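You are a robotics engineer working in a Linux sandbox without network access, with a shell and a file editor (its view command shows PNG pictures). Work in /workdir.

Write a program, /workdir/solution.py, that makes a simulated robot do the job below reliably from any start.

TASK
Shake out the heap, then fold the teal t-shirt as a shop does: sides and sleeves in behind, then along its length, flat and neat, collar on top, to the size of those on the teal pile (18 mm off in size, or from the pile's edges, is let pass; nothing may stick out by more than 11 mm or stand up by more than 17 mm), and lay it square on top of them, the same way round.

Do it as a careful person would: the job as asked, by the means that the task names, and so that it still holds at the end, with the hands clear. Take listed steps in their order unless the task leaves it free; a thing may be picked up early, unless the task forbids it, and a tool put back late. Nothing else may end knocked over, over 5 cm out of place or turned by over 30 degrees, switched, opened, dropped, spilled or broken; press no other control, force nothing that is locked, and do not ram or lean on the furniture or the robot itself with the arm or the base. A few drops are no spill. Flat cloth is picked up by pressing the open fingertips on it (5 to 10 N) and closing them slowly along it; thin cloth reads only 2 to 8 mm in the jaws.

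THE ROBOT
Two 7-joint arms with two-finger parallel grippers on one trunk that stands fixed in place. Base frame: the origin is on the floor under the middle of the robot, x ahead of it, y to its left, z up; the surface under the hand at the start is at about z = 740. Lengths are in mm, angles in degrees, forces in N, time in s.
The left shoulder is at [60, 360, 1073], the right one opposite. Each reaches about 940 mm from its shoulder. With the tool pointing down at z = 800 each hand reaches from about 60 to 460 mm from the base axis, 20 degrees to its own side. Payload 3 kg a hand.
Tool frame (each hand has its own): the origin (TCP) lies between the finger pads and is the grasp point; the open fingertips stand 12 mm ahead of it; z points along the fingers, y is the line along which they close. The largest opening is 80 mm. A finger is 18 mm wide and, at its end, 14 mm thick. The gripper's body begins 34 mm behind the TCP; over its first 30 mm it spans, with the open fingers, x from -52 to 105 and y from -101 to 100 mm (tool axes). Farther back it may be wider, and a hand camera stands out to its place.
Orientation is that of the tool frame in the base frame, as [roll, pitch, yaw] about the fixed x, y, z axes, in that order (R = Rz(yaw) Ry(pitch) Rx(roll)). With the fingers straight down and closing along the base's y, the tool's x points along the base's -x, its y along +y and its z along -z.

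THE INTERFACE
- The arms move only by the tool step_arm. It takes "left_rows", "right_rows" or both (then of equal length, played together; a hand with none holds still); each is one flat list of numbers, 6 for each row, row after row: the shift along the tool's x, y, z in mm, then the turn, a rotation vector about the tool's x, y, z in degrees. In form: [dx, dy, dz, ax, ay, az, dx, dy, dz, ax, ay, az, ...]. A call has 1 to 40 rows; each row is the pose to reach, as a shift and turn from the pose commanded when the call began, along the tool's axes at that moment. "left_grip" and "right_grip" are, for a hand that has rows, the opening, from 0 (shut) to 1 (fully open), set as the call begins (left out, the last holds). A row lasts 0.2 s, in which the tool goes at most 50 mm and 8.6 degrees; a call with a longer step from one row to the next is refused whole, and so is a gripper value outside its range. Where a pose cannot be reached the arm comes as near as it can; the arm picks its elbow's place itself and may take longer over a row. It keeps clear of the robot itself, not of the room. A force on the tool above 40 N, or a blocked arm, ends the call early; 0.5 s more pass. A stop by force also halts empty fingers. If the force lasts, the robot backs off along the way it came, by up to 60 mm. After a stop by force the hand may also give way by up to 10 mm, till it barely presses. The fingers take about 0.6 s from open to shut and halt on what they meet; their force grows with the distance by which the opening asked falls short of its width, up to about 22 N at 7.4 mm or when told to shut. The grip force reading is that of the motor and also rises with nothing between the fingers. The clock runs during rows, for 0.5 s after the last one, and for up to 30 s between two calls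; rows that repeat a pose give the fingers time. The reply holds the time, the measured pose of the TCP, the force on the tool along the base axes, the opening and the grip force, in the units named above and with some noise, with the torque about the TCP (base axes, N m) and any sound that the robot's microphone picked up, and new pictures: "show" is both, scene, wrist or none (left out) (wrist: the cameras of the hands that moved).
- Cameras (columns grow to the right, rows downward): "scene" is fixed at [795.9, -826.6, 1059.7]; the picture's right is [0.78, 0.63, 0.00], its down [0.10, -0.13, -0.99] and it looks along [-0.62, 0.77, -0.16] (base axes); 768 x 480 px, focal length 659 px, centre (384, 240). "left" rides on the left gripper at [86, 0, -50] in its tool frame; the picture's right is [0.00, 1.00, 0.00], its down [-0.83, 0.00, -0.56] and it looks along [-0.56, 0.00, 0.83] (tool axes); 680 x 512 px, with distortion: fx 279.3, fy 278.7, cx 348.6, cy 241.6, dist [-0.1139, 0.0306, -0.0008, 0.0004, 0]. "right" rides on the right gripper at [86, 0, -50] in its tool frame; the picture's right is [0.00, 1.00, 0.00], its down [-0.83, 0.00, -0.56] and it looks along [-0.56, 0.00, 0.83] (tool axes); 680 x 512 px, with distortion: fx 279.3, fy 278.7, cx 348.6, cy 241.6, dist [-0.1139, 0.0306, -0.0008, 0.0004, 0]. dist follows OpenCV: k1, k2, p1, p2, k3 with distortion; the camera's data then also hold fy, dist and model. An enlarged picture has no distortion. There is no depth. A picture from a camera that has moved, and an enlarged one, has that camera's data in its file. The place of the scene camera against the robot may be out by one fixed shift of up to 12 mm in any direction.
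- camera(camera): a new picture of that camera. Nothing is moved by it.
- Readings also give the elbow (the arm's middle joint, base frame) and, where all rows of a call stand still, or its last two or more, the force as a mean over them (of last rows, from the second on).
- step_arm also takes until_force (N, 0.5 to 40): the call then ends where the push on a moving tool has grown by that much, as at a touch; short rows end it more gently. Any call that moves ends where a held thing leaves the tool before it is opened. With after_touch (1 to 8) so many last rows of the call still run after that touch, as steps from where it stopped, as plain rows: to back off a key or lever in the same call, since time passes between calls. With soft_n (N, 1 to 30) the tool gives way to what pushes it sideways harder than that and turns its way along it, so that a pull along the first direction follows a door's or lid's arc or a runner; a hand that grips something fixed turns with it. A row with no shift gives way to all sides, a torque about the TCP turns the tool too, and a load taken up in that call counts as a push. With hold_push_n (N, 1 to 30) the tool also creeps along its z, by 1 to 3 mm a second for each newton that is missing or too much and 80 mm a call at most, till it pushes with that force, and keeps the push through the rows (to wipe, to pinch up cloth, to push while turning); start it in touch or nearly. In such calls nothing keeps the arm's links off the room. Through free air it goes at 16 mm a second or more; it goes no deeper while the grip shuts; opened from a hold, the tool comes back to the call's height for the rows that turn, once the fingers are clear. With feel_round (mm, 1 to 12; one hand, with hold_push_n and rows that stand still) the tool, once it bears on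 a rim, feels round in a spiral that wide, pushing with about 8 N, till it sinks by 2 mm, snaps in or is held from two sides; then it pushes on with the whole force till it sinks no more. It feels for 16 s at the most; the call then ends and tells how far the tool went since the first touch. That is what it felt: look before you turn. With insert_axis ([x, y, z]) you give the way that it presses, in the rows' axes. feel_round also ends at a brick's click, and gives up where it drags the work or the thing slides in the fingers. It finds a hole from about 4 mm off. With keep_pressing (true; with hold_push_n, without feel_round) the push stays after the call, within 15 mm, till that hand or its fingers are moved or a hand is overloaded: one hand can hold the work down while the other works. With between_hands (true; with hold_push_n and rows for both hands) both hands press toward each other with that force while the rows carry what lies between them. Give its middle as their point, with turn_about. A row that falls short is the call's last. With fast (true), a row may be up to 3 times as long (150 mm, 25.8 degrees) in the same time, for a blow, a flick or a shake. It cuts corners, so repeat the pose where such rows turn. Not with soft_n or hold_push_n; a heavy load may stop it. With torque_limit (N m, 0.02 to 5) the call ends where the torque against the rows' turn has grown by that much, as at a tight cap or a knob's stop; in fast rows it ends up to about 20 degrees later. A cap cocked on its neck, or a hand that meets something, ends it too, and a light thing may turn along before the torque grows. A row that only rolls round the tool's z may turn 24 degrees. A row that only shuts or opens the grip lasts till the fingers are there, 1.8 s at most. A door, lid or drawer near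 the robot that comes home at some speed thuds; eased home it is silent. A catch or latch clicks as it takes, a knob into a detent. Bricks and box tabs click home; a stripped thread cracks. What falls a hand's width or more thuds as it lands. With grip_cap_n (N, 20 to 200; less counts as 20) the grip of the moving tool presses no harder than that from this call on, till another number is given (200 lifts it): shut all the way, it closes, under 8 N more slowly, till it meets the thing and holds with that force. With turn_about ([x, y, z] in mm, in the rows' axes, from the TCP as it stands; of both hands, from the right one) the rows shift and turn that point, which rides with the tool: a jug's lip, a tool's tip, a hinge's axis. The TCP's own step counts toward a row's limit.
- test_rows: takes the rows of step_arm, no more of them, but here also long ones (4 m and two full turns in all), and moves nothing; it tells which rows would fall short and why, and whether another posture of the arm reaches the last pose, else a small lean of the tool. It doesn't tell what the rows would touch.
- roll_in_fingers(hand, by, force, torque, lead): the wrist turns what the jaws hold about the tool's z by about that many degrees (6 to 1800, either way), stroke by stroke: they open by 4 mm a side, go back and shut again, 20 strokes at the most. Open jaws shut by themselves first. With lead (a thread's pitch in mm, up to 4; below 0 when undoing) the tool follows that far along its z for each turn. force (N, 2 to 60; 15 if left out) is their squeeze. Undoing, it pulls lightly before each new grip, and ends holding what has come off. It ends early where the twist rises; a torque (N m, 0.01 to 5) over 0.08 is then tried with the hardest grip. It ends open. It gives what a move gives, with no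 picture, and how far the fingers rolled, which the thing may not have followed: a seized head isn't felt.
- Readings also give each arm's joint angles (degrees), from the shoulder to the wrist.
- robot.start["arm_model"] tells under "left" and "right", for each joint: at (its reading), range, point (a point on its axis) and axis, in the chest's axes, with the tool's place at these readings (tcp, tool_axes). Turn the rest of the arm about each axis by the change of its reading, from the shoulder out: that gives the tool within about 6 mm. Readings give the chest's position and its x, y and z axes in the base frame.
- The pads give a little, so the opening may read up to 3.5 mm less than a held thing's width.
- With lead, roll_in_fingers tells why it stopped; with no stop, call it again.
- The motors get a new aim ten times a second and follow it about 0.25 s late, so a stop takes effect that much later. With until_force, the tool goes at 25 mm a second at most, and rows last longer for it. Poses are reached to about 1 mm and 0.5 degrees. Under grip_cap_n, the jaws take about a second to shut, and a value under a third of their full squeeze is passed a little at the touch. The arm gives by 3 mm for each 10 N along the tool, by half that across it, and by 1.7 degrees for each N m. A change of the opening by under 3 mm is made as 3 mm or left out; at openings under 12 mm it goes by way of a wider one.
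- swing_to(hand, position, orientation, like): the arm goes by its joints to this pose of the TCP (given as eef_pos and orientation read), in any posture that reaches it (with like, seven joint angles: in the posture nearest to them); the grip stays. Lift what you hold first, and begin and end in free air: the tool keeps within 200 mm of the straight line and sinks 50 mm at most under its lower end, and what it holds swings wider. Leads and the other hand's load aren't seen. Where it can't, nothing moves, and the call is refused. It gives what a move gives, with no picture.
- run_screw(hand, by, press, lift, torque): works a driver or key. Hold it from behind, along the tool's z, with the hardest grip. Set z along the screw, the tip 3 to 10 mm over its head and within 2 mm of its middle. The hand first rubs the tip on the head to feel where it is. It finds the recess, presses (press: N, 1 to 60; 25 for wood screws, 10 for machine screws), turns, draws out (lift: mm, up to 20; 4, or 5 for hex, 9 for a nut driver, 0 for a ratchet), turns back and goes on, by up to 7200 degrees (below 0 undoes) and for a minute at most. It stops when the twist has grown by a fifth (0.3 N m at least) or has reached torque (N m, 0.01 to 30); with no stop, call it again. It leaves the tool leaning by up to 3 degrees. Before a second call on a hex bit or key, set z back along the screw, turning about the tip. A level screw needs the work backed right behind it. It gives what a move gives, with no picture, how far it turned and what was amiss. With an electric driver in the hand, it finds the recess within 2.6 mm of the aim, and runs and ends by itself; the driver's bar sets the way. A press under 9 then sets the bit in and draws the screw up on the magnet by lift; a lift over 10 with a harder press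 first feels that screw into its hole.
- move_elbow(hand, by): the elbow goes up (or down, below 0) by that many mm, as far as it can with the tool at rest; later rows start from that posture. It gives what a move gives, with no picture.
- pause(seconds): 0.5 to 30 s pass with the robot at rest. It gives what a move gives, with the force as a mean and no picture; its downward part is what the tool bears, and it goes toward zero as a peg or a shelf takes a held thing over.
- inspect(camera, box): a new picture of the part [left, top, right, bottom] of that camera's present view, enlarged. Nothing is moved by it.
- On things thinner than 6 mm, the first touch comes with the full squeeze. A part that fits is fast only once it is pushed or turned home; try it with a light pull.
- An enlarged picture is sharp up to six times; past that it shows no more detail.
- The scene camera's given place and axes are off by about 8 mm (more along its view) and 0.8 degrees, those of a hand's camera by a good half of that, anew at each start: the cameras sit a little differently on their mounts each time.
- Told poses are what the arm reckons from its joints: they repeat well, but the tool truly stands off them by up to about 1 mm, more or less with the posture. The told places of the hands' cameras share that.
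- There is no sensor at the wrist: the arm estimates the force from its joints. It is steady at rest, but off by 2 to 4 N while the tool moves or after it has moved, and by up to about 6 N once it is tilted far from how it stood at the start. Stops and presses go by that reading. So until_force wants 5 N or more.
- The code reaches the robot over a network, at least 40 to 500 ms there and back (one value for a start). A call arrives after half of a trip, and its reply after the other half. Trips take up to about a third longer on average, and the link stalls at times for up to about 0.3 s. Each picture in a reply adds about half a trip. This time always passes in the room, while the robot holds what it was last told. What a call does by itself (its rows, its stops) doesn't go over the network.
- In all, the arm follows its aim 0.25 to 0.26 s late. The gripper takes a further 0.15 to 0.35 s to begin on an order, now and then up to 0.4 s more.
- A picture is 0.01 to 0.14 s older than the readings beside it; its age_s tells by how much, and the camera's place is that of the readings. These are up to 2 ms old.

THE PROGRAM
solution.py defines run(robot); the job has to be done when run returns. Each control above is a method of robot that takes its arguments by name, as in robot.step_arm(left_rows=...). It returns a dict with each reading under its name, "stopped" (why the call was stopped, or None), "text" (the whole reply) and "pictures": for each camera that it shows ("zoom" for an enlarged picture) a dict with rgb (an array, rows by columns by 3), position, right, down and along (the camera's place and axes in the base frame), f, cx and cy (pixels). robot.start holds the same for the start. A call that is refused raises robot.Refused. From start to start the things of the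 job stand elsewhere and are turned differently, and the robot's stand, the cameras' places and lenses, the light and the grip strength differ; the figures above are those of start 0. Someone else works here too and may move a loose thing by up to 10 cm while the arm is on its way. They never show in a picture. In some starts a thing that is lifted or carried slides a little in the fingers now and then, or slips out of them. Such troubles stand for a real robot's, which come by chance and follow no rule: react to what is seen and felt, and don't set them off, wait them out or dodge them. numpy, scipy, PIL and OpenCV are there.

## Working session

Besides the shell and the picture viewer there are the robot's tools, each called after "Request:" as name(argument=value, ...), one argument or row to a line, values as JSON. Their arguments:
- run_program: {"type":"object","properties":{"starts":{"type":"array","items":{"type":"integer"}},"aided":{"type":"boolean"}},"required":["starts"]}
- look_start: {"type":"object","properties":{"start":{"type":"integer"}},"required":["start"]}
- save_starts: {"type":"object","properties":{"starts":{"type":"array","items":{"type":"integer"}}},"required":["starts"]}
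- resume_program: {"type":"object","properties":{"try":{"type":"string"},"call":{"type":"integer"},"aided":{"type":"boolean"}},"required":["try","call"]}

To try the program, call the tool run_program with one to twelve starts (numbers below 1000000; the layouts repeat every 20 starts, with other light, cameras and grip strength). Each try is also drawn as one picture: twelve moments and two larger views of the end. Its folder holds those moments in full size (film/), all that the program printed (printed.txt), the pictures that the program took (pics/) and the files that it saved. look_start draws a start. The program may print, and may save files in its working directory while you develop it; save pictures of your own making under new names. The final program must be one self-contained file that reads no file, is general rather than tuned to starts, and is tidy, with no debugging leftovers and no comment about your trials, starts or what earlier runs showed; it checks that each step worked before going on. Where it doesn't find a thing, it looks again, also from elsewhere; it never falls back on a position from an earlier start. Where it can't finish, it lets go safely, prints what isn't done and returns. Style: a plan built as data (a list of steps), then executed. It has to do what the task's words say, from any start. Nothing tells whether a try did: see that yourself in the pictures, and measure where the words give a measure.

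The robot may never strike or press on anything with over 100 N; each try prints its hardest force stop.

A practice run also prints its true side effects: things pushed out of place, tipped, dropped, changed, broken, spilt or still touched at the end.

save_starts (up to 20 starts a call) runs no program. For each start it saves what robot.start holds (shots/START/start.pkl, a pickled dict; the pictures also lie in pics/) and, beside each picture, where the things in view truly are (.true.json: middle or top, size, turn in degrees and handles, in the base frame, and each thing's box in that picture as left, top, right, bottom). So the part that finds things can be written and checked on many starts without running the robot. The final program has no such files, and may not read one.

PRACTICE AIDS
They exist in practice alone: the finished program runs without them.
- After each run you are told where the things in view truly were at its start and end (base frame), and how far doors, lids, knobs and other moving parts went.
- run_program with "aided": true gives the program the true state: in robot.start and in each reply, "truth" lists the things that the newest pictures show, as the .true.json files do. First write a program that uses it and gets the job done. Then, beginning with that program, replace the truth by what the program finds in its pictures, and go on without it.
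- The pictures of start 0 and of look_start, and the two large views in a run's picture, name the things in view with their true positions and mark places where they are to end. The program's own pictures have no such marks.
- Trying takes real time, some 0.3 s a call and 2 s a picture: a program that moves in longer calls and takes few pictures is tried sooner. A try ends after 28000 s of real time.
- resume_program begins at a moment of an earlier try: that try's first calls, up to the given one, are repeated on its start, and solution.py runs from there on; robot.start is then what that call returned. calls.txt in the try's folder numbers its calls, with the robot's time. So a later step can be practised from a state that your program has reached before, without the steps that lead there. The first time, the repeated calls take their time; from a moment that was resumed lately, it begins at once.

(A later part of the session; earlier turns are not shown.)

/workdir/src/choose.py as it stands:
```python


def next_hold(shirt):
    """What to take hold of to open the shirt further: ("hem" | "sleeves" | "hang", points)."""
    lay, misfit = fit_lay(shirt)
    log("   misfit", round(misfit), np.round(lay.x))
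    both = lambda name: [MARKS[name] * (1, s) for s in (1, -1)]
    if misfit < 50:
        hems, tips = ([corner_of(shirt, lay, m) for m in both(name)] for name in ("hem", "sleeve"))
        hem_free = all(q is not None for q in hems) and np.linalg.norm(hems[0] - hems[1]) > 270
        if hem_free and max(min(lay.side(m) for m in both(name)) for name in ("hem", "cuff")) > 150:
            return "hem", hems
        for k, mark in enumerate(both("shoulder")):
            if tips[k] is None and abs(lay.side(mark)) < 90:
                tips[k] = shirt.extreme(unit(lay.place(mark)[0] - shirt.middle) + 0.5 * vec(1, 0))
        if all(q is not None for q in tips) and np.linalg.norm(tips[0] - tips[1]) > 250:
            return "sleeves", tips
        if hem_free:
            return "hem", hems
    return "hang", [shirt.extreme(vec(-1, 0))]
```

```bash
cd /workdir && cat build.sh && wc -l src/*.py && cat src/lib.py
```

```text
#!/bin/sh
cd /workdir && cat src/lib.py src/vis.py src/cal.py src/fit.py src/choose.py src/variant.py src/$1.py > solution.py
    72 src/cal.py
    20 src/choose.py
    18 src/e1.py
   489 src/e10.py
    31 src/e2.py
    86 src/e3.py
    14 src/e4.py
   357 src/e5.py
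    24 src/e6.py
     9 src/e7.py
    85 src/e8.py
   489 src/e9.py
    21 src/final.py
   103 src/fit.py
    35 src/kin.py
   190 src/lib.py
   115 src/mock.py
    15 src/mont.py
    19 src/offl.py
    18 src/strip.py
    12 src/summ.py
     9 src/variant.py
    29 src/view.py
   189 src/vis.py
  2449 total
import time, json
import numpy as np
import cv2
from scipy import ndimage as ndi
from scipy.spatial.transform import Rotation as Rot

HANDS = ("left", "right")
SIDE = {"left": 1, "right": -1}
SHOULDER = {h: np.array([60.0, 360.0 * SIDE[h]]) for h in HANDS}
TABLE = 740.0
T0 = time.time()


def log(*a):
    with open("log.txt", "a") as f:
        print(*a, file=f)


def vec(*a):
    return np.array(a if len(a) > 1 else a[0], float)


def unit(v):
    v = np.asarray(v, float)
    return v / np.linalg.norm(v)


def rot(axis, deg):
    return Rot.from_rotvec(np.radians(deg) * unit(axis)).as_matrix()


def wrap(a, centre=0.0, period=360.0):
    return (a - centre + period / 2) % period - period / 2 + centre


def heading(v):
    return float(np.degrees(np.arctan2(v[1], v[0])))


def other(h):
    return "left" if h == "right" else "right"


def at(xy, z):
    return vec(xy[0], xy[1], z)


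DOWN = np.diag([-1.0, 1.0, -1.0])


def down(yaw=0.0, pitch=0.0, roll=0.0):
    return rot((0, 0, 1), yaw) @ rot((0, 1, 0), -pitch) @ rot((1, 0, 0), roll) @ DOWN


def lean(R, toward, deg):
    """Lean the fingertips toward a level direction."""
    return rot(np.cross((toward[0], toward[1], 0), (0, 0, 1)), deg) @ R if deg else R


def yaw_of(h, p, R):
    z = R[:, 2]
    ax = np.cross(z, (0, 0, -1))
    if np.linalg.norm(ax) > 1e-6:
        R = rot(ax, np.degrees(np.arccos(np.clip(-z[2], -1, 1)))) @ R
    return wrap(heading(-R[:, 0]), easy_yaw(h, p))


def easy_yaw(h, p):
    """The middle of the wrist's range with the hand at p."""
    return heading(vec(p)[:2] - SHOULDER[h]) - 45 * SIDE[h]


def in_reach(h, p):
    return 335 < np.linalg.norm(vec(p)[:2] - SHOULDER[h]) < 800


class Trouble(Exception):
    """A step did not come out as it should.""" 


class Arms:
    def __init__(self, robot):
        self.robot = robot
        self.last = robot.start
        self.cmd = {h: self.pose(h) for h in HANDS}
        self.truth = self.boxes = None
        self.mounts = {h: np.zeros(6) for h in HANDS}
        self.n = 0

    def pose(self, h):
        return (vec(self.last[h + "_eef_pos"]),
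                Rot.from_euler("xyz", self.last[h + "_orientation"], degrees=True).as_matrix())

    def note(self, r):
        self.n += 1
        for t in (r.get("truth") or []):
            if t.get("name") == "teal t-shirt":
                self.truth = t
        boxes = [(t["centre"], t["yaw"] + 90, t["tilt"]) for t in (r.get("truth") or []) if t.get("name", "").startswith("folded")]
        if boxes:
            self.boxes = boxes

    def picture(self, cam):
        r = self.robot.camera(camera=cam)
        self.note(r)
        return remount(r["pictures"][cam], self.mounts[cam])

    def rows(self, h, poses):
        p0, R0 = self.cmd[h]
        out = []
        for p, R in poses:
            out += list(R0.T @ (p - p0)) + list(Rot.from_matrix(R0.T @ R).as_rotvec(degrees=True))
        return [round(float(x), 2) for x in out]

    def sync(self, h, aim, exact):
        p, R = self.pose(h)
        w = Rot.from_matrix(aim[1].T @ R).as_rotvec()
        force = vec(self.last[h + "_force"])
        p = p - 0.2 * force * (np.linalg.norm(force) > 4)
        if np.linalg.norm(w) > np.radians(2):
            self.cmd[h] = (p, R)
        else:
            gain = 0.6 if exact and np.linalg.norm(p - aim[0]) < 5 else 1.0
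            self.cmd[h] = (aim[0] + gain * (p - aim[0]), aim[1] @ Rot.from_rotvec(0.25 * w).as_matrix())

    def play(self, paths, grip=None, tag="", may_stop=False, tries=3, **kw):
        n = len(next(iter(paths.values())))
        size = int(np.ceil(n / np.ceil(n / 40)))
        for i in range(0, n, size):
            part = {h: p[i:i + size] for h, p in paths.items()}
            args = {h + "_rows": self.rows(h, p) for h, p in part.items()}
            for h, g in (grip or {}).items():
                args[h + "_grip"] = g
            r = self.last = self.robot.step_arm(**args, **kw)
            self.note(r)
            s = f"#{self.n} {tag} t={r['time']:.1f} wall={time.time() - T0:.0f} stop={r['stopped']}"
            for h in paths:
                aim = part[h][-1]
                self.sync(h, aim, not r["stopped"] and "hold_push_n" not in kw)
                p, R = self.pose(h)
                s += (f"\n   {h[0]} p={r[h + '_eef_pos']} err={np.linalg.norm(p - aim[0]):.1f}/{np.degrees(Rot.from_matrix(R.T @ aim[1]).magnitude()):.1f} F={r[h + '_force']} w={r[h + '_gripper_width']} q={[round(x) for x in r[h + '_joint angles']]}")
            extra = [l for l in r["text"].split("\n") if not l.startswith(("time", "left", "right", "chest", "stopped", "stops"))]
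            log(s, *extra)
            if self.truth:
                log("   T", [[round(x) for x in c] for c in self.truth["own_corners"] + [self.truth["neck"]]], self.truth["lies_open"], self.truth["top_z"])
            if r["stopped"]:
                if may_stop or "until_force" in kw:
                    break
                raise Trouble(r["stopped"])
            off = np.max([[np.linalg.norm(p - self.pose(h)[0]) for p, _ in part[h]] for h in paths], axis=0)
            if off[-1] > 15 and "hold_push_n" not in kw:
                if not tries:
                    raise Trouble("a hand did not get there")
                k = min(i + int(off.argmin()) + 1, n - 1)
                return self.play(self.path({h: p[k:] for h, p in paths.items()}), grip, tag + " SHORT", may_stop, tries - 1, **kw)
        return self.last

    def path(self, goals, step=45.0, turn=8.0, hold=0):
        goals = {h: g if isinstance(g, list) else [g] for h, g in goals.items()}
        cur = {h: self.cmd[h] for h in goals}
        paths = {h: [] for h in goals}
        for k in range(max(len(g) for g in goals.values())):
            seg = {}
            n = 1
            for h, g in goals.items():
                p, R = g[min(k, len(g) - 1)]
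                p = cur[h][0] if p is None else vec(p)
                R = cur[h][1] if R is None else R
                y0, y1 = yaw_of(h, *cur[h]), yaw_of(h, p, R)
                t0 = Rot.from_matrix(cur[h][1] @ down(y0).T).as_rotvec()
                t1 = Rot.from_matrix(R @ down(y1).T).as_rotvec()
                angle = np.hypot(y1 - y0, np.degrees(np.linalg.norm(t1 - t0)))
                if abs(y1 - y0) > 1:
                    angle *= 1.0 + 0.25 * min(1.0, max(np.linalg.norm(t0), np.linalg.norm(t1)))
                n = max(n, int(np.ceil(np.linalg.norm(p - cur[h][0]) / step)), int(np.ceil(angle / turn)))
                seg[h] = (p, R, y0, y1, t0, t1)
            for h, (p, R, y0, y1, t0, t1) in seg.items():
                p0 = cur[h][0]
                for s in np.arange(1, n + 1) / n:
                    paths[h].append((p0 + (p - p0) * s, Rot.from_rotvec(t0 + (t1 - t0) * s).as_matrix() @ down(y0 + (y1 - y0) * s)))
                cur[h] = (p, R)
        for h in paths:
            paths[h] += [paths[h][-1]] * hold
        return paths

    def move(self, goals, step=45.0, turn=8.0, hold=0, **kw):
        return self.play(self.path(goals, step, turn, hold), **kw)

    def width(self, h):
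        return self.last[h + "_gripper_width"]
```

```bash
cd /workdir && sed -n 1,420p src/e10.py
```

```text
MID = 15.0
WIDTH, LENGTH = 208.0, 238.0
PILE_TOP = 781.0
PARK = {h: ((440, 460 * SIDE[h], 1080), down(-30 * SIDE[h])) for h in HANDS}
HOME = {"left": [10, -25, 0, 135, 0, 70, 35], "right": [-10, -25, 0, 135, 0, 70, -35]}
SURVEY = ((470, 330, 1300, 0, -17, 0), (520, 480, 1080, -55, 0, 0), (480, 330, 1120, 0, 20, 0),
          (560, 220, 1080, 45, -5, 0), (500, 330, 1100, 0, -5, 25))
ACROSS = {h: -90 * SIDE[h] for h in HANDS}
ALONG = {h: 0 for h in HANDS}


def closing(direction, near):
    """The yaw nearest to the given one at which the jaws close along a direction."""
    return wrap(heading(direction) - 90, near, 180)


def by_hand(points):
    return dict(zip(HANDS, sorted(points, key=lambda q: -q[1])))


def course(start, end):
    """Places and headings of the pile on a smooth way along which it only ever slides sideways."""
    (a, ha), (b, hb) = start, end
    d = np.linalg.norm(b - a)
    way = CubicHermiteSpline([0, 1], [a, b], [1.1 * d * left_of(toward(h)) for h in (ha, hb)])
    return [(way(s), heading(way(s, 1)) - 90) for s in np.linspace(0, 1, int(d / 15) + 2)]


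def sharpest(way):
    return max(abs(hb - ha) / np.linalg.norm(b - a) for (a, ha), (b, hb) in zip(way, way[1:]))


class Job:
    def __init__(self, robot, V):
        self.robot, self.arms, self.V = robot, Arms(robot), V
        self.arms.note(robot.start)

    # ------------------------------------------------------------ looking
    def survey(self):
        A = self.arms
        shots = [(h, self.robot.start["pictures"][h]) for h in HANDS]
        for x, y, z, yaw, pitch, roll in SURVEY:
            r = A.move({h: ((x, SIDE[h] * y, z), down(SIDE[h] * yaw, pitch, SIDE[h] * roll)) for h in HANDS}, hold=1, show="wrist", tag="survey")
            shots += [(h, r["pictures"][h]) for h in HANDS]
        A.mounts = mount_errors(shots)
        A.move({"right": ((500, -450, 1250), down(0, -20)), "left": PARK["left"]}, tag="overview")
        self.pile_at = min(patches(A.picture("right"), 775), key=lambda p: p.middle[1]).middle
        self.measure_pile()
        self.pile_home = (self.pile_at, heading(self.pile_up))

    def measure_pile(self, name="pile", z=775):
        A = self.arms
        p = A.cmd["right"][0]
        A.move({"right": [(at(p, max(p[2], 930)), None), ((self.pile_at[0] + 50, self.pile_at[1], 1100), down(0, -25))]}, grip={"right": 1}, hold=1, tag=name + " look")
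        self.untwist()
        pile = min(patches(A.picture("right"), z), key=lambda p: np.linalg.norm(p.middle - self.pile_at))
        dump(name, pile, [self.pile_at], A.truth)
        if pile.shows_print and len(pile.print):
            self.pile_at, self.pile_up, length, width = box_of(pile, pile.pink.mean(0) - pile.print.mean(0))
            log("PILE", name, self.pile_at.round(1), round(heading(self.pile_up), 1), round(length), round(width), A.boxes)

    def shirt_in(self, pic, z=TABLE + 4):
        found = [p for p in patches(pic, z) if np.linalg.norm(p.middle - self.pile_at) > 130]
        if not found:
            raise Trouble("no shirt in view")
        return found[0]

    def look(self, name, z=TABLE + 4, where=(470, MID, 1330), side=None):
        A = self.arms
        A.move({"right": (where, down(0, -17)), "left": [PARK["left"]] + ([((side, MID + 380, 870), down(-90, 50))] if side else [])}, grip={k: 1 for k in HANDS}, hold=1, tag="look " + name)
        if side:
            self.robot.inspect(camera="left", box=[130, 130, 570, 350]); A.n += 1
            A.move({"left": PARK["left"]}, tag="park")
        self.untwist()
        shirt = self.shirt_in(A.picture("right"), z)
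        dump(name, shirt, truth=A.truth)
        log("   truth", name, A.truth)
        return shirt

    def untwist(self):
        A = self.arms
        for h in HANDS:
            if abs(A.last[h + "_joint angles"][2]) > 80:
                try:
                    A.last = self.robot.swing_to(hand=h, position=A.last[h + "_eef_pos"], orientation=A.last[h + "_orientation"], like=HOME[h])
                    A.n += 1
                    A.cmd[h] = A.pose(h)
                    log("untwist", h, A.last[h + "_joint angles"])
                except self.robot.Refused as e:
                    log("untwist refused", e)

    # ------------------------------------------------------------ handling
    def holding(self, hands):
        if min(self.arms.width(h) for h in hands) < 0.5:
            raise Trouble("the shirt slipped out")

    def pinch(self, grasps, opening=48.0, follow=None, top=TABLE, above=100):
        """grasps: hand -> (xy, orientation)"""
        A = self.arms
        A.move({h: [(at(q, top + above), R), (at(q, top + 24), R)] for h, (q, R) in grasps.items()}, grip={h: opening / 80 for h in grasps}, tag="hover")
        A.move({h: (at(q, top + 17), R) for h, (q, R) in grasps.items()}, hold=3, hold_push_n=6, may_stop=True, tag="touch")
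        bare = [h for h in grasps if A.pose(h)[0][2] < TABLE + 13.3]
        if bare:
            A.move({h: (at(A.cmd[h][0], TABLE + 14.3), None) for h in bare}, tag="BARE")
        push = {} if bare else {"hold_push_n": 6}
        ends = {h: A.cmd[h][0] + at(follow[h] if follow else (0, 0), 0) for h in grasps}
        r = A.move({h: (ends[h], None) for h in grasps}, step=4, grip={h: 0 for h in grasps}, may_stop=True, tag="shut", **push)
        if r["stopped"] or max(A.width(h) for h in grasps) > 22:
            A.move({h: (at(ends[h], max(A.cmd[h][0][2], TABLE + 14.5)), None) for h in grasps}, hold=3, grip={h: 0 for h in grasps}, tag="RESHUT")
        return all(A.width(h) > 0.5 for h in grasps)

    def pinch_edges(self, edges, near, depth, slant=0.0, top=TABLE, above=100):
        """edges: hand -> (point on the edge, outward direction)"""
        A = self.arms
        for deep, margin in ((depth, 7.0), (depth + 10, 0.0), (depth + 25, -10.0)):
            opening = deep + margin
            grasps = {h: (q + (margin - opening / 2) * out, lean(down(closing(out, near[h])), -out, slant)) for h, (q, out) in edges.items()}
            if self.pinch(grasps, opening, {h: -out * opening / 2 for h, (q, out) in edges.items()}, top, above):
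                return
            log("MISSED edge")
            A.move({h: [(None, None)] * 2 + [(A.cmd[h][0] + (0, 0, 40), None)] for h in edges}, grip={h: 0.5 for h in edges}, tag="again")
        raise Trouble("the edge did not come into the jaws")

    def pinch_tips(self, shirt, tips, inset=15):
        A = self.arms
        turn = 90 - heading(tips["left"] - tips["right"]) if len(tips) == 2 else 0
        for deep in (inset, inset + 25):
            grasps = {}
            for h, tip in tips.items():
                out = shirt.outward(tip)
                grasps[h] = (tip - deep * out, down(closing(left_of(out), -60 * SIDE[h] - turn / 2 if len(tips) == 2 else 0)))
            if self.pinch(grasps):
                return
            log("MISSED tip")
            self.let_go(list(tips), 48)
        raise Trouble("the cloth did not come into the jaws")

    def let_go(self, hands, opening=80.0, wipe=None, **kw):
        """Open, then brush the held end flat with the trailing finger on the way up."""
        A = self.arms
        goals = {}
        for h in hands:
            p = A.cmd[h][0]
            q = p + at(wipe[h] if wipe else (0, 0), 0)
            goals[h] = [(p, None)] * 3 + [(p + (q - p) * s, None) for s in (1 / 3, 2 / 3, 1)] + [(q + (0, 0, 70), None)]
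        A.move(goals, grip={h: opening / 80 for h in hands}, tag="release", **kw)

    def clear(self):
        A = self.arms
        A.cmd = {h: A.pose(h) for h in HANDS}
        A.move({h: [(None, None)] * 3 for h in HANDS}, grip={h: 1 for h in HANDS}, may_stop=True, tag="clear")
        for h in HANDS:
            p = A.cmd[h][0]
            out = unit(p[:2] - SHOULDER[h])
            r = np.clip(np.linalg.norm(p[:2] - SHOULDER[h]), 380, 700)
            try:
                A.move({h: (at(SHOULDER[h] + r * out, max(p[2], 950)), None)}, tag="up")
            except Trouble:
                pass

    def shake(self, hands):
        A = self.arms
        offs = [(0, 0), (50, 30), (-50, -10), (-50, -10), (50, 30), (50, 30), (-50, -10), (-50, -10), (40, 20), (0, 0)]
        A.play({h: [(A.cmd[h][0] + (dx, 0, dz), A.cmd[h][1]) for dx, dz in offs] for h in hands}, fast=True, tag="shake")
        self.holding(hands)

    def take_tail(self, h, shake):
        """Hang the shirt from one hand, draw it out along the table, and take its far end with the other."""
        A, o, s = self.arms, other(h), SIDE[h]
        aside = ((400, -s * 480, 1150), down(0))
        A.move({h: [(A.cmd[h][0] + (0, 0, 120), None), ((430, -s * 50, 1350), down(0))], o: aside}, grip={o: 1}, tag="hang")
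        if shake:
            self.shake([h])
        A.move({h: [((450, -s * 100, 1260), down(0)), ((480, s * 380, 790), down(0))], o: [aside, ((480, -s * 150, 1300), down(0, -17))]}, hold=1, tag="drag")
        self.holding([h])
        shirt = self.shirt_in(A.picture(o))
        tip = shirt.farthest(A.pose(h)[0])
        dump("tail", shirt, [tip], A.truth)
        self.pinch_tips(shirt, {o: tip}, 12)

    def spread(self, span, hang, end, shake=True, edge=False, release=(48, 0), drop=0):
        """Both hands hold: lift, stretch, shake, lay."""
        A = self.arms
        p = {h: A.cmd[h][0] for h in HANDS}
        turn = 90 - heading(p["left"] - p["right"])
        yaw = {h: np.clip(yaw_of(h, *A.cmd[h]) + turn, *sorted((50 * SIDE[h], -150 * SIDE[h]))) for h in HANDS}
        z = TABLE + hang + 60

        def both(x, half, z, tilt=0):
            return {h: ((x, MID + SIDE[h] * half, z), lean(down(yaw[h]), (-1, 0), tilt)) for h in HANDS}

        A.move({h: [(p[h] + (0, 0, 60), None), both(430, span / 2, z)[h]] for h in HANDS}, tag="lift")
        A.move(both(430, span / 2 + 70, z), step=5, until_force=5, tag="taut")
        half = (A.pose("left")[0][1] - A.pose("right")[0][1] - 14) / 2
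        log("span", 2 * half)
        A.move(both(430, half, z), tag="ease")
        if shake:
            self.shake(HANDS)
        self.holding(HANDS)
        start = max(end - hang - 60, 265)
        if edge:
            way = [(215, z), (215, z), (215, z), (225, z - 110), (330, z - 150)]
        else:
            way = [(start, z), (start, z), (start, z - 35)]
        way += [(end - 50, TABLE + 60 + drop / 2), (end, TABLE + 22 + drop)]
        A.move({h: [both(w[0], half, *w[1:])[h] for w in way] for h in HANDS}, step=40, tag="lay")
        self.let_go(HANDS, release[0], {h: vec(release[1], 0) for h in HANDS})

    def by_diagonal(self, h, tails, shake):
        for k in range(tails):
            self.take_tail(h, shake)
            if k < tails - 1:
                self.let_go([h])
                h = other(h)
        self.spread(430, 350, 700)

    def by_hem(self, shirt, corners):
        V = self.V
        across = unit(corners["left"] - corners["right"])
        up = left_of(across) * np.sign(left_of(across) @ (shirt.middle - corners["left"]))
        out = {h: SIDE[h] * across for h in HANDS}
        turn = heading(across) - 90
        edges = {h: (shirt.edge(shirt.edge(q - 40 * out[h] + 20 * up, out[h]) - 12 * out[h], -up), -up) for h, q in corners.items()}
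        self.pinch_edges(edges, {h: ACROSS[h] + turn for h in HANDS}, 17)
        self.spread(260, 490, 748, True, True, V["hem_release"], V["hem_drop"])

    def cuff(self, shirt, body, h):
        return shirt.edge(body.cuffs[h] - 14 * body.up - 50 * body.out[h], body.out[h])

    # ------------------------------------------------------------ steps
    def shake_out(self):
        A = self.arms
        A.move({"right": ((480, -300, 1150), down(0, -25))}, hold=1, tag="heap look")
        heap = self.shirt_in(A.picture("right"), 790)
        dump("heap", heap, [heap.middle], A.truth)
        A.move({"right": [(at(heap.middle, 950), down(0)), (at(heap.middle, 810), down(0))]}, tag="heap")
        A.move({"right": (None, None)}, grip={"right": 0}, tag="shut")
        A.move({"right": ((480, -250, 1180), down(0))}, tag="lift")
        try:
            self.shake(["right"])
            self.by_diagonal("right", 2, self.V["shake"])
        except Trouble as e:
            log("TROUBLE", e)
            self.clear()

    def lay_out(self):
        A = self.arms
        last = "diagonal"
        for attempt in range(11):
            shirt = self.look(last)
            body = Body(shirt)
            log("STATE", last, "area", shirt.area, body.info, body.open, "print", shirt.shows_print)
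            if time.time() - T0 > 2600 and not body.open:
                break
            try:
                if body.open and shirt.shows_print:
                    last = "swap"
                    self.pinch_tips(shirt, {"left": body.cuffs["right"]})
                    self.by_diagonal("left", 1, self.V["shake"])
                elif body.open and body.length > 462 - 2 * attempt and min(body.reach.values()) > 198:
                    self.flat = (shirt, body)
                    return
                elif body.open and body.length > 470:
                    last = "hem"
                    self.by_hem(shirt, body.corners)
                else:
                    kind, points = ("sleeves", list(body.cuffs.values())) if body.square and last == "hem" else next_hold(shirt)
                    if last == "trouble" and attempt % 2:
                        kind, points = "hang", [shirt.extreme(vec(-1, 0))]
                    log("   next", kind, np.round(points).tolist())
                    last = kind
                    if kind == "hem":
                        self.by_hem(shirt, by_hand(points))
                    elif kind == "sleeves":
                        self.pinch_tips(shirt, by_hand(points))
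                        self.spread(380, 410, 725)
                    else:
                        h = "left" if points[0][1] > 0 else "right"
                        self.pinch_tips(shirt, {h: points[0]})
                        self.by_diagonal(h, 2, True)
            except Trouble as e:
                log("TROUBLE", e)
                self.clear()
                last = "trouble"
        raise Trouble("the shirt would not lie flat")

    def turn_over(self, lines, inward, near, rest, short, release, ducking=None):
        """Carry what the hands hold over the fold line, on which lines gives a point for each."""
        A = self.arms
        goals = {}
        for h, line in lines.items():
            p = A.cmd[h][0]
            radius = (line - p[:2]) @ inward + 1
            R = down(closing(inward, near[h]))
            goals[h] = [(at(p[:2] + inward * radius * (1 - np.cos(a)), p[2] + 0.85 * radius * np.sin(a) + (rest - p[2]) * a / np.pi),
                         lean(R, (1, 0), (h == ducking) * np.interp(np.degrees(a), (0, 30, 85, 150), (0, 16, 16, 0))))
                        for a in np.radians(np.linspace(0, 180 - short, 13)[1:])]
        A.move(goals, step=30, tag="fold", show="wrist")
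        self.holding(lines)
        self.let_go(list(lines), release[0], {h: inward * release[1] for h in lines})

    def fold_side(self, far):
        A, V, near = self.arms, self.V[far], other(far)
        shirt, body = self.flat
        up, out = body.up, body.out[far]
        stations = {far: 15.0, near: body.length - 110}
        if far == "left":
            half = {h: WIDTH / 2 for h in HANDS}
        else:
            shirt = self.look("side", TABLE + 6)
            s = np.arange(40, body.length - 70, 20.0)
            folded = np.array([(shirt.edge(body.hem + k * up, -out) - body.hem) @ -out for k in s])
            log("FIRST fold at", folded.round().tolist())
            half = {h: np.clip(WIDTH - np.polyval(np.polyfit(s, folded, 1), k), 94, 114) for h, k in stations.items()}
            body.cuffs[far] = shirt.extreme(out + 0.2 * up)
        end = shirt.edge(body.hem + 100 * up + 140 * out, -up)
        edges = {far: (shirt.edge(end + 14 * up, out), out), near: (self.cuff(shirt, body, far), out)}
        log("SIDE", far, V, {h: q.round().tolist() for h, (q, _) in edges.items()}, {h: round(float(x)) for h, x in half.items()})
        A.move({far: (at(edges[far][0], 900), down(0)), near: ((400, MID - SIDE[far] * 100, 850), down(0))}, tag="pre")
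        self.pinch_edges(edges, ALONG, V["depth"], above=55)
        self.turn_over({h: body.hem + stations[h] * up + half[h] * out for h in HANDS}, -out, ALONG, TABLE + 24, V["short"], V["release"], near)
        A.move({near: [((420, SIDE[near] * 230, 880), down(0)), ((440, SIDE[near] * 300, 1050), None)]}, tag="back")

    def fold_length(self):
        A, V = self.arms, self.V
        _, body = self.flat
        strip = self.look("strip", TABLE + 8)
        middle, up, length, width = box_of(strip, body.up)
        log("STRIP", middle.round(), round(heading(up), 1), round(length), round(width))
        log("   widths", [round((strip.edge(middle + k * up, left_of(up)) - strip.edge(middle + k * up, -left_of(up))) @ left_of(up)) for k in range(-210, 211, 35)])
        line = middle + (3 + np.clip((484 - length) / 2, 0, 4)) * up
        out = up if V["route"] == "A" else -up
        across = left_of(up) * np.sign(left_of(up)[1])
        self.pinch_edges({h: (strip.edge(middle + SIDE[h] * (width / 2 - 24) * across, out), out) for h in HANDS}, ACROSS, V["end_depth"])
        self.turn_over({h: line for h in HANDS}, -out, ACROSS, TABLE + 34, V["end_short"], V["end_release"])
        packet = self.look("packet", TABLE + 14, (min(line[0] - 120 * out[0] + 40, 590), MID, 1180), side=line[0] - 120 * out[0])
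        self.packet = (packet, *box_of(packet, -out))
        log("PACKET", self.packet[1].round(), round(heading(self.packet[2]), 1), round(self.packet[3]), round(self.packet[4]))

    def push_pile(self, way, s, slant):
        """Slide the pile along a way, to the left (s = 1) or right, with the open fingers against its side."""
        A, V = self.arms, self.V
        gap = 9 * np.cos(np.radians(slant)) + 12 * np.sin(np.radians(slant)) - (3 if slant else 0)

        def pose(c, deg, gap):
            n = s * left_of(toward(deg))
            return at(c - n * (107.5 + gap), V["push_z"]), lean(down(90 + deg), n, slant)

        p, R = pose(*way[0], gap + 30)
        A.move({"right": [(at(p, 900), R), (p, R)]}, grip={"right": 1}, tag="beside")
        k = 0
        for _ in range(15):
            rows = [pose(c, deg, gap) for c, deg in way[k:]]
            r = A.move({"right": rows}, step=V["push_step"], may_stop=True, tag="push", **V["push_kw"])
            if not r["stopped"]:
                break
            k += int(np.argmin([np.linalg.norm(q - A.cmd["right"][0]) for q, _ in rows]))
            A.move({"right": pose(*way[k], gap + 15)}, tag="JAM")
        else:
            raise Trouble("the pile would not slide")
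        A.move({"right": pose(*way[-1], gap + 25)}, tag="off")
        self.pile_at = way[-1][0]

    def fetch_pile(self):
        route = self.V["route"]
        if route in "CD":
            return
        _, middle, open_end, length, _ = self.packet
        self.measure_pile()
        here = (self.pile_at, heading(self.pile_up))
        if route == "A":
            way = course(here, (middle - (length / 2 + 147) * open_end, heading(open_end)))
        else:
            way = min((course(here, (vec(x, -258), deg)) for x in (460, 480, 500) for deg in (-12, -6, 0, 6, 12)), key=sharpest)
        log("COURSE", way[-1], round(250 * sharpest(way)))
        self.push_pile(way, 1, 0)
        if route == "A":
            A = self.arms
            A.move({"right": [(at(A.cmd["right"][0], 930), None), ((self.pile_at[0] + 50, self.pile_at[1], 1100), down(0, -25))]}, hold=1, tag="fetched look")
            self.untwist()
            pile = min(patches(A.picture("right"), 775), key=lambda p: np.linalg.norm(p.middle - self.pile_at))
            dump("fetched", pile, [self.pile_at], A.truth)
            if pile.area < 56000 and pile.shows_print:
                self.pile_at, self.pile_up, length, width = box_of(pile, pile.pink.mean(0) - pile.print.mean(0))
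            else:
                log("MERGED")
                self.pile_up = toward(way[-1][1])
            log("PILE fetched", self.pile_at.round(1), round(heading(self.pile_up), 1), A.boxes)
        else:
            self.measure_pile("fetched")

    def transfer(self):
        A, V = self.arms, self.V
        packet, middle, open_end, length, width = self.packet
        across = left_of(open_end) * np.sign(left_of(open_end)[1])
        offsets = {h: SIDE[h] * (width / 2 - 25) for h in HANDS} if V["route"] in "AB" else {"right": 0.0}
        edges = {h: (packet.edge(middle + t * across, -open_end), -open_end) for h, t in offsets.items()}
        if V["route"] == "A":
            A.move({h: (at(q + 60 * open_end, 950), down(ACROSS[h])) for h, (q, _) in edges.items()}, tag="pre")
        self.pinch_edges(edges, ACROSS, V["deep"], 6, TABLE + 8)
        held = {h: A.cmd[h][0] for h in offsets}
        inset = np.mean([(p[:2] - middle) @ open_end for p in held.values()]) + length / 2
        hang, up = length - inset + 12, self.pile_up
        log("inset", inset)

        def over_pile(h, before, z, slant=0):
            q = self.pile_at + (inset - length / 2 - 2 + before) * up + offsets[h] * left_of(up)
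            return at(q, PILE_TOP + z), lean(down(closing(up, ACROSS[h])), up, slant)

        if V["route"] == "A":
            A.move({h: [(held[h] + at(25 * open_end, 65), None), over_pile(h, 235, 65)] for h in offsets}, step=25, tag="raise")
            way = [(120, 55, 6)]
        else:
            arc = np.linspace(0, np.pi / 2, 7)[1:]
            A.move({h: [(p + at(open_end * 0.9 * hang * (1 - np.cos(a)), hang * np.sin(a)), down(closing(open_end, ACROSS[h]))) for a in arc]
                    + [(at(p[:2] + 0.6 * hang * open_end, PILE_TOP + hang + 45), None)] for h, p in held.items()}, step=30, tag="raise")
            A.move({h: over_pile(h, hang + 35, hang + 45) for h in offsets}, step=30, turn=6, hold=3, tag="carry", show="scene")
            way = [(hang + 30, hang + 5, 0), (hang - 5, hang - 45, 0), (100, 85, V["lay_slant"] / 2)]
```

```bash
cd /workdir && sed -n 420,900p src/e10.py
```

```text
            way = [(hang + 30, hang + 5, 0), (hang - 5, hang - 45, 0), (100, 85, V["lay_slant"] / 2)]
        self.holding(offsets)
        way += [(30, 40 + V["lay_drop"], V["lay_slant"]), (0, 28 + V["lay_drop"], V["lay_slant"])]
        A.move({h: [over_pile(h, *w) for w in way] for h in offsets}, step=25, hold=1, tag="lay", show="wrist")
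        self.let_go(list(offsets), V["lay_release"][0], {h: -up * V["lay_release"][1] for h in offsets})
        if "left" in offsets:
            A.move({"left": [(A.cmd["left"][0] + (40, 0, 80), None), PARK["left"]]}, tag="park")

    def inspect_pile(self, name):
        A = self.arms
        c, up = self.pile_at, self.pile_up
        self.measure_pile(name, 795)
        log("   truth", name, A.truth)
        self.robot.inspect(camera="right", box=[200, 90, 480, 330]); A.n += 1
        self.seen = (self.pile_at, heading(self.pile_up))
        self.pile_at, self.pile_up = c, up
        h = "left" if c[1] > -400 else "right"
        A.move({h: [((c[0], c[1] + 360, 1000), down(-90, 25)), ((c[0], c[1] + 360, 865), down(-90, 52))]}, hold=1, tag="side view")
        self.robot.inspect(camera=h, box=[210, 170, 490, 310]); A.n += 1
        A.move({h: ((c[0], c[1] + 360, 1050), down(0))}, tag="up")
        if h == "left":
            A.move({"left": PARK["left"]}, tag="park")

    def smooth(self):
        A, V = self.arms, self.V
        self.inspect_pile("laid")
        c, up = self.pile_at, self.pile_up
        if not V["pat"]:
            return
        R = down(closing(left_of(up), 0))
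        for s, t in ((-100, -65), (-100, 65), (0, 65), (0, -65), (90, -65), (90, 65)):
            q = c + s * up + t * left_of(up)
            A.move({"right": [(at(q, 870), R), (at(q, PILE_TOP + 38), R)]}, grip={"right": 0.55}, tag="over")
            A.move({"right": (at(q, PILE_TOP + 30), R)}, hold=3, hold_push_n=6, may_stop=True, tag="pat")
            A.move({"right": (at(q, 870), R)}, tag="up")
        self.inspect_pile("smoothed")

    def return_pile(self):
        if self.V["route"] in "CD":
            return
        here = (self.pile_at, heading(self.pile_up))
        self.push_pile(course(self.pile_home, here)[::-1], -1, 30)
        self.pile_up = toward(self.pile_home[1])
        self.inspect_pile("done")
        log("HOME", self.pile_home)


def run(robot):
    k = layout(robot)
    sides = [dict(depth=d, short=sh, release=rel) for d, sh, rel in ((15, 0, (60, 0)), (15, 15, (60, 0)), (15, 28, (60, 0)), (15, 20, (30, 0)), (20, 20, (50, 15)))]
    V = dict(shake=k // 2 % 2 == 0, hem_release=((26, 35), (48, 0), (40, 15))[k % 3], hem_drop=(0, 22, 14)[k % 3],
             left=sides[k % 5], right=sides[(k + 2 + k // 5) % 5], route="AB"[k % 2], end_depth=(24, 24, 18)[k // 4], end_short=(0, 5, 10)[k // 2 % 3],
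             end_release=((60, 0), (50, 15))[k // 6], deep=(26, 36, 20)[k // 4], lay_slant=(0, 12)[k // 2 % 2], lay_drop=(0, 12, 25)[(k // 2 + k // 6) % 3], lay_release=(64, 0),
             pat=k % 4 > 1, push_z=(757, 759, 762)[k % 3], push_step=(17, 17, 8)[k // 4], push_kw=({}, {"until_force": 15}, {})[k // 4])
    log(V)
    job = Job(robot, V)
    try:
        job.survey()
        job.shake_out()
        job.lay_out()
        job.fold_side("left")
        job.fold_side("right")
        job.fold_length()
        job.fetch_pile()
        job.transfer()
        job.smooth()
        job.return_pile()
    except Trouble as e:
        log("FAILED", e)
        job.clear()
```

```bash
cd /workdir && cat src/vis.py src/cal.py
```

```text
# ---------------------------------------------------------------- vision
X0, X1, Y0, Y1, PX = 150.0, 950.0, -1100.0, 700.0, 2.0


def project(p, P):
    Q = P - p["position"]
    z = Q @ p["along"]
    x, y = Q @ p["right"] / z, Q @ p["down"] / z
    inside = (z > 0) & (x * x + y * y < 3.5)
    if p.get("dist") is not None:
        k1, k2, p1, p2, k3 = p["dist"]
        r2 = x * x + y * y
        g = 1 + k1 * r2 + k2 * r2 ** 2 + k3 * r2 ** 3
        x, y = x * g + 2 * p1 * x * y + p2 * (r2 + 2 * x * x), y * g + p1 * (r2 + 2 * y * y) + 2 * p2 * x * y
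    return np.where(inside, p["f"] * x + p["cx"], -1e4), p.get("fy", p["f"]) * y + p["cy"]


def plan_view(p, z=TABLE + 4):
    X, Y = np.meshgrid(np.arange(X1, X0, -PX), np.arange(Y1, Y0, -PX), indexing="ij")
    u, v = project(p, np.stack([X, Y, np.full_like(X, z)], -1))
    return cv2.remap(p["rgb"], u.astype("f4"), v.astype("f4"), cv2.INTER_LINEAR)


def to_xy(rc):
    return vec(X1, Y1) - PX * np.asarray(rc, float)


def to_px(xy):
    r, c = (vec(X1, Y1) - np.asarray(xy)[:2]) / PX
    return int(round(c)), int(round(r))


def left_of(u):
    return vec(-u[1], u[0])


def toward(deg):
    return vec(np.cos(np.radians(deg)), np.sin(np.radians(deg)))


class Patch:
    """A piece of teal cloth as it shows from above."""

    def __init__(self, mask, pink, holes, image):
        self.mask, self.image = mask, image
        self.points = to_xy(np.argwhere(mask))
        rim = max(cv2.findContours(mask.astype("u1"), cv2.RETR_EXTERNAL, cv2.CHAIN_APPROX_NONE)[0], key=len)
        self.rim = to_xy(rim[:, 0, ::-1])
        self.middle = self.points.mean(0)
        self.area = len(self.points) * PX ** 2
        self.pink = to_xy(np.argwhere(mask & pink))
        self.print = to_xy(np.argwhere(mask & holes))
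        self.shows_print = len(self.pink) * PX ** 2 > 250

    def outward(self, tip, reach=45):
        d = np.linalg.norm(self.points - tip, axis=1)
        return unit(tip - self.points[d < d.min() + reach].mean(0))

    def farthest(self, origin):
        return self.rim[np.argmax(np.linalg.norm(self.rim - origin[:2], axis=1))]

    def extreme(self, direction):
        return self.rim[np.argmax(self.rim @ direction)]

    def covers(self, xy):
        rc = ((vec(X1, Y1) - xy) / PX).reshape(-1, 2)
        return ndi.map_coordinates(self.mask.astype("f4"), rc.T, order=1).reshape(np.shape(xy)[:-1]) > 0.5

    def edge(self, start, direction, limit=400):
        """The last point of the cloth on a ray."""
        ray = start + np.arange(0, limit, 0.5)[:, None] * direction
        on = np.nonzero(self.covers(ray))[0]
        return ray[on[-1]] if len(on) else start


def patches(pic, z=TABLE + 4):
    image = plan_view(pic, z)
    r, g, b = np.moveaxis(cv2.GaussianBlur(image.astype("f4"), (0, 0), 0.7), -1, 0)
    teal = ndi.binary_opening((g - r > 0.11 * (g + r) + 2) & (g > 0.85 * b))
    pink = ndi.binary_opening((r - g > 0.06 * (r + g)) & (b > 0.86 * g) & (r > 1.5 * np.median(r[teal]) + 30), iterations=2) if teal.any() else teal
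    pink = ndi.binary_propagation(pink & ndi.binary_dilation(teal, iterations=4), mask=pink) & ndi.binary_dilation(teal, iterations=18)
    whole = ndi.binary_fill_holes(teal | (ndi.binary_dilation(pink, iterations=2) & ndi.binary_closing(teal | pink, iterations=3)))
    labels, n = ndi.label(whole)
    sizes = np.bincount(labels.ravel(), teal.ravel())[1:] * PX ** 2
    return [Patch(labels == 1 + k, pink, ~teal, image) for k in np.argsort(-sizes) if sizes[k] > 8000]


def box_of(patch, along):
    """Middle, direction, length and width of the rectangle round a folded shirt that lies about along this direction."""
    u = unit(along)
    for _ in range(3):
        v = left_of(u)
        s, t = patch.points @ u, patch.points @ v
        stations = np.linspace(s.min() + 25, s.max() - 45, 12)
        sides = np.array([[t[np.abs(s - k) < 4].min(), t[np.abs(s - k) < 4].max()] for k in stations])
        slope = np.polyfit(stations, sides.mean(1), 1)[0]
        u = unit(u + slope * v)
    v = left_of(u)
    s, t = patch.points @ u, patch.points @ v
    lo, hi = np.percentile(s, [0.5, 99.8])
    a, b = np.percentile(t, [0.7, 99.3])
    return u * (lo + hi) / 2 + v * (a + b) / 2, u, hi - lo + 3, b - a + 3


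def find_hem(patch):
    """The best square end of the outline: (fit, left corner, right corner), seen with the hem at the bottom."""
    best = (0.0, None, None)
    for deg in range(0, 360, 20):
        up = toward(deg)
        for _ in range(3):
            a, b = patch.extreme(left_of(up) - 1.3 * up), patch.extreme(-left_of(up) - 1.3 * up)
            if np.linalg.norm(a - b) < 200:
                break
            up = -left_of(unit(a - b))
        width = np.linalg.norm(a - b)
        if not 260 < width < 385:
            continue
        s, t = np.meshgrid(np.arange(-25, 200, 5.0), np.arange(-30, width + 31, 5.0))
        for shear in (-0.2, -0.1, 0.0, 0.1, 0.2):
            on = patch.covers(b + s[..., None] * up + (t + shear * s)[..., None] * left_of(up))
            inner, outer = (s > 8) & (t > 8) & (t < width - 8), (s < -12) | (t < -14) | (t > width + 14)
            fit = on[inner].mean() ** 2 * (1 - on[outer].mean())
            if fit > best[0]:
                best = (fit, a, b)
    return best


NECKLINE = np.array([(0, -15), (20, -14), (40, -9), (55, 0), (64, -7), (80, -18), (110, -31), (140, -44)], float)


def find_neck(patch, hem_middle, up):
    """The neckline and shoulders at the far end from the hem: (misfit, middle between the collar's points, up)."""
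    t = np.arange(-115, 116, 5.0)
    shape = np.interp(np.abs(t), *NECKLINE.T)
    lateral = np.arange(-220, 221, 5.0)
    top = np.array([(patch.edge(hem_middle + k * left_of(up), up, 600) - hem_middle) @ up for k in lateral])
    fits = []
    for shift in np.arange(-70, 71, 2.0):
        seen = np.interp(t + shift, lateral, top) - shape
        basis = np.column_stack([np.ones_like(t), t, (t / 115) ** 2])
        c = np.linalg.lstsq(basis, seen, rcond=None)[0]
        fits.append((np.std(seen - basis @ c) + 0.1 * abs(c[2]) + 3 * abs(c[1]), shift, c[0], c[1]))
    misfit, shift, length, slope = min(fits)
    return misfit, hem_middle + length * up + shift * left_of(up), unit(up - slope * left_of(up))


class Body:
    """The shirt's trunk, as if it lay open with its collar toward the robot."""

    def __init__(self, patch):
        up = vec(-1, 0)
        for _ in range(2):
            across = left_of(up)
            hem = np.median([patch.edge(patch.middle + t * across, -up) @ up for t in range(-120, 121, 20)])
            stations = np.arange(50, 211, 10.0)
            sides = np.array([[patch.edge((hem + s) * up + (patch.middle @ across) * across, d * across) @ across for d in (1, -1)] for s in stations])
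            slope, offset = np.polyfit(stations, sides.mean(1), 1)
            self.hem, up = hem * up + offset * across, unit(up + slope * across)
        widths = sides[:, 0] - sides[:, 1]
        misfit, self.neck, _ = find_neck(patch, self.hem, up)
        self.length = np.linalg.norm(self.neck - self.hem)
        self.up = unit(self.neck - self.hem)
        self.out = {h: -SIDE[h] * left_of(self.up) for h in HANDS}
        self.corners = {h: patch.extreme(self.out[h] - self.up) for h in HANDS}
        self.cuffs = {h: patch.extreme(self.out[h] + 0.2 * self.up) for h in HANDS}
        self.reach = {h: (self.cuffs[h] - self.neck) @ self.out[h] for h in HANDS}
        self.square = 285 < widths.min() and widths.max() < 375 and self.up[0] < -0.9
        self.open = self.square and misfit < 6.5 and 425 < self.length < 515
        self.info = f"w{widths.min():.0f}-{widths.max():.0f} m{misfit:.1f} L{self.length:.0f} r{self.reach['left']:.0f},{self.reach['right']:.0f}"


NSAVE = [0]


def dump(name, patch, pts=(), truth=None):
    im = patch.image.copy()
    cv2.imwrite(f"raw{NSAVE[0]:02d}_{name}.png", im[..., ::-1])
    cv2.drawContours(im, cv2.findContours(patch.mask.astype("u1"), cv2.RETR_EXTERNAL, cv2.CHAIN_APPROX_NONE)[0], -1, (255, 255, 0), 1)
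    for q in pts:
        cv2.circle(im, to_px(q), 3, (255, 0, 0), -1)
    if truth:
        for q, s in zip(truth["own_corners"] + [truth["neck"]], ("H1", "H2", "S1", "S2", "N")):
            cv2.drawMarker(im, to_px(q), (255, 255, 255), 0, 5)
            cv2.putText(im, s, tuple(np.add(to_px(q), 4)), 0, 0.4, (255, 255, 255))
        json.dump(truth, open(f"dbg{NSAVE[0]:02d}_{name}.json", "w"))
    cv2.imwrite(f"dbg{NSAVE[0]:02d}_{name}.png", im[..., ::-1])
    NSAVE[0] += 1


# ---------------------------------------------------------------- calibration
from itertools import combinations
from scipy.optimize import least_squares
from scipy.interpolate import CubicHermiteSpline


SP, SR = 0.6, 0.08


def axes(pic):
    return np.column_stack([pic["right"], pic["down"], pic["along"]])


def remount(pic, error):
    """The picture with its camera shifted (mm) and turned (degrees) in the camera's own axes."""
    R = axes(pic)
    turned = R @ Rot.from_rotvec(error[3:], degrees=True).as_matrix()
    return dict(pic, position=pic["position"] + R @ error[:3], right=turned[:, 0], down=turned[:, 1], along=turned[:, 2])


def sight_lines(pic, pixels):
    K = np.array([[pic["f"], 0, pic["cx"]], [0, pic.get("fy", pic["f"]), pic["cy"]], [0, 0, 1]])
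    flat = cv2.undistortPointsIter(np.float64(pixels).reshape(-1, 1, 2), K, vec(pic.get("dist", np.zeros(5))), None, None,
                                   (cv2.TERM_CRITERIA_COUNT, 20, 0))
    rays = np.column_stack([flat.reshape(-1, 2), np.ones(len(flat))])
    return rays / np.linalg.norm(rays, axis=1, keepdims=True)


def mount_errors(shots):
    """How each hand camera sits on its mount, from sight lines that must meet. shots: list of (hand, picture)."""
    sift = cv2.SIFT_create(1200, contrastThreshold=0.02, enable_precise_upscale=True)
    found = []
    for _, pic in shots:
        keys, desc = sift.detectAndCompute(cv2.cvtColor(pic["rgb"], cv2.COLOR_RGB2GRAY), None)
        found.append((sight_lines(pic, [k.pt for k in keys]), desc))

    def misses(cams, i, j, a, b):
        a, b = a @ axes(cams[i]).T, b @ axes(cams[j]).T
        base, n = cams[j]["position"] - cams[i]["position"], np.cross(a, b)
        sine = np.linalg.norm(n, axis=1) + 1e-9
        da, db = (np.sum(np.cross(base, r) * n, 1) / sine ** 2 for r in (b, a))
        usable = (sine > 0.1) & (np.minimum(da, db) > 200) & (np.maximum(da, db) < 1500)
        return np.degrees(n @ base / sine / np.hypot(da, db)), usable

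    def cameras(x):
        errors = x.reshape(-1, 6)
        return [remount(pic, errors[HANDS.index(h)] + own) for (h, pic), own in zip(shots, errors[2:])]

    pairs = []
    for i, j in combinations(range(len(shots)), 2):
        good = [m for m, n in cv2.BFMatcher().knnMatch(found[i][1], found[j][1], k=2) if m.distance < 0.75 * n.distance]
        if len(good) >= 8:
            pairs.append((i, j, found[i][0][[m.queryIdx for m in good]], found[j][0][[m.trainIdx for m in good]]))
    prior = np.r_[np.tile([3, 3, 7, 0.3, 0.3, 0.3], 2), np.tile([SP, SP, SP, SR, SR, SR], len(shots))]
    x = np.zeros(len(prior))
    for gate in (2.0, 0.5, 0.3):
        cams, kept = cameras(x), []
        for i, j, a, b in pairs:
            miss, usable = misses(cams, i, j, a, b)
            ok = usable & (np.abs(miss) < gate)
            if ok.sum() >= 5:
                kept.append((i, j, a[ok][::1 + ok.sum() // 60], b[ok][::1 + ok.sum() // 60]))

        def cost(x):
            cams = cameras(x)
            return np.concatenate([x / prior] + [misses(cams, *k)[0] / 0.08 for k in kept])

        x = least_squares(cost, x, loss="soft_l1", x_scale=prior, ftol=1e-4).x
    log("calibration", sum(len(k[2]) for k in kept), np.round(np.std(cost(x)[len(x):]) * 0.08, 3), x[:12].round(2).tolist(), x[12:].reshape(-1, 6).std(0).round(2))
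    return dict(zip(HANDS, x.reshape(-1, 6)))
```

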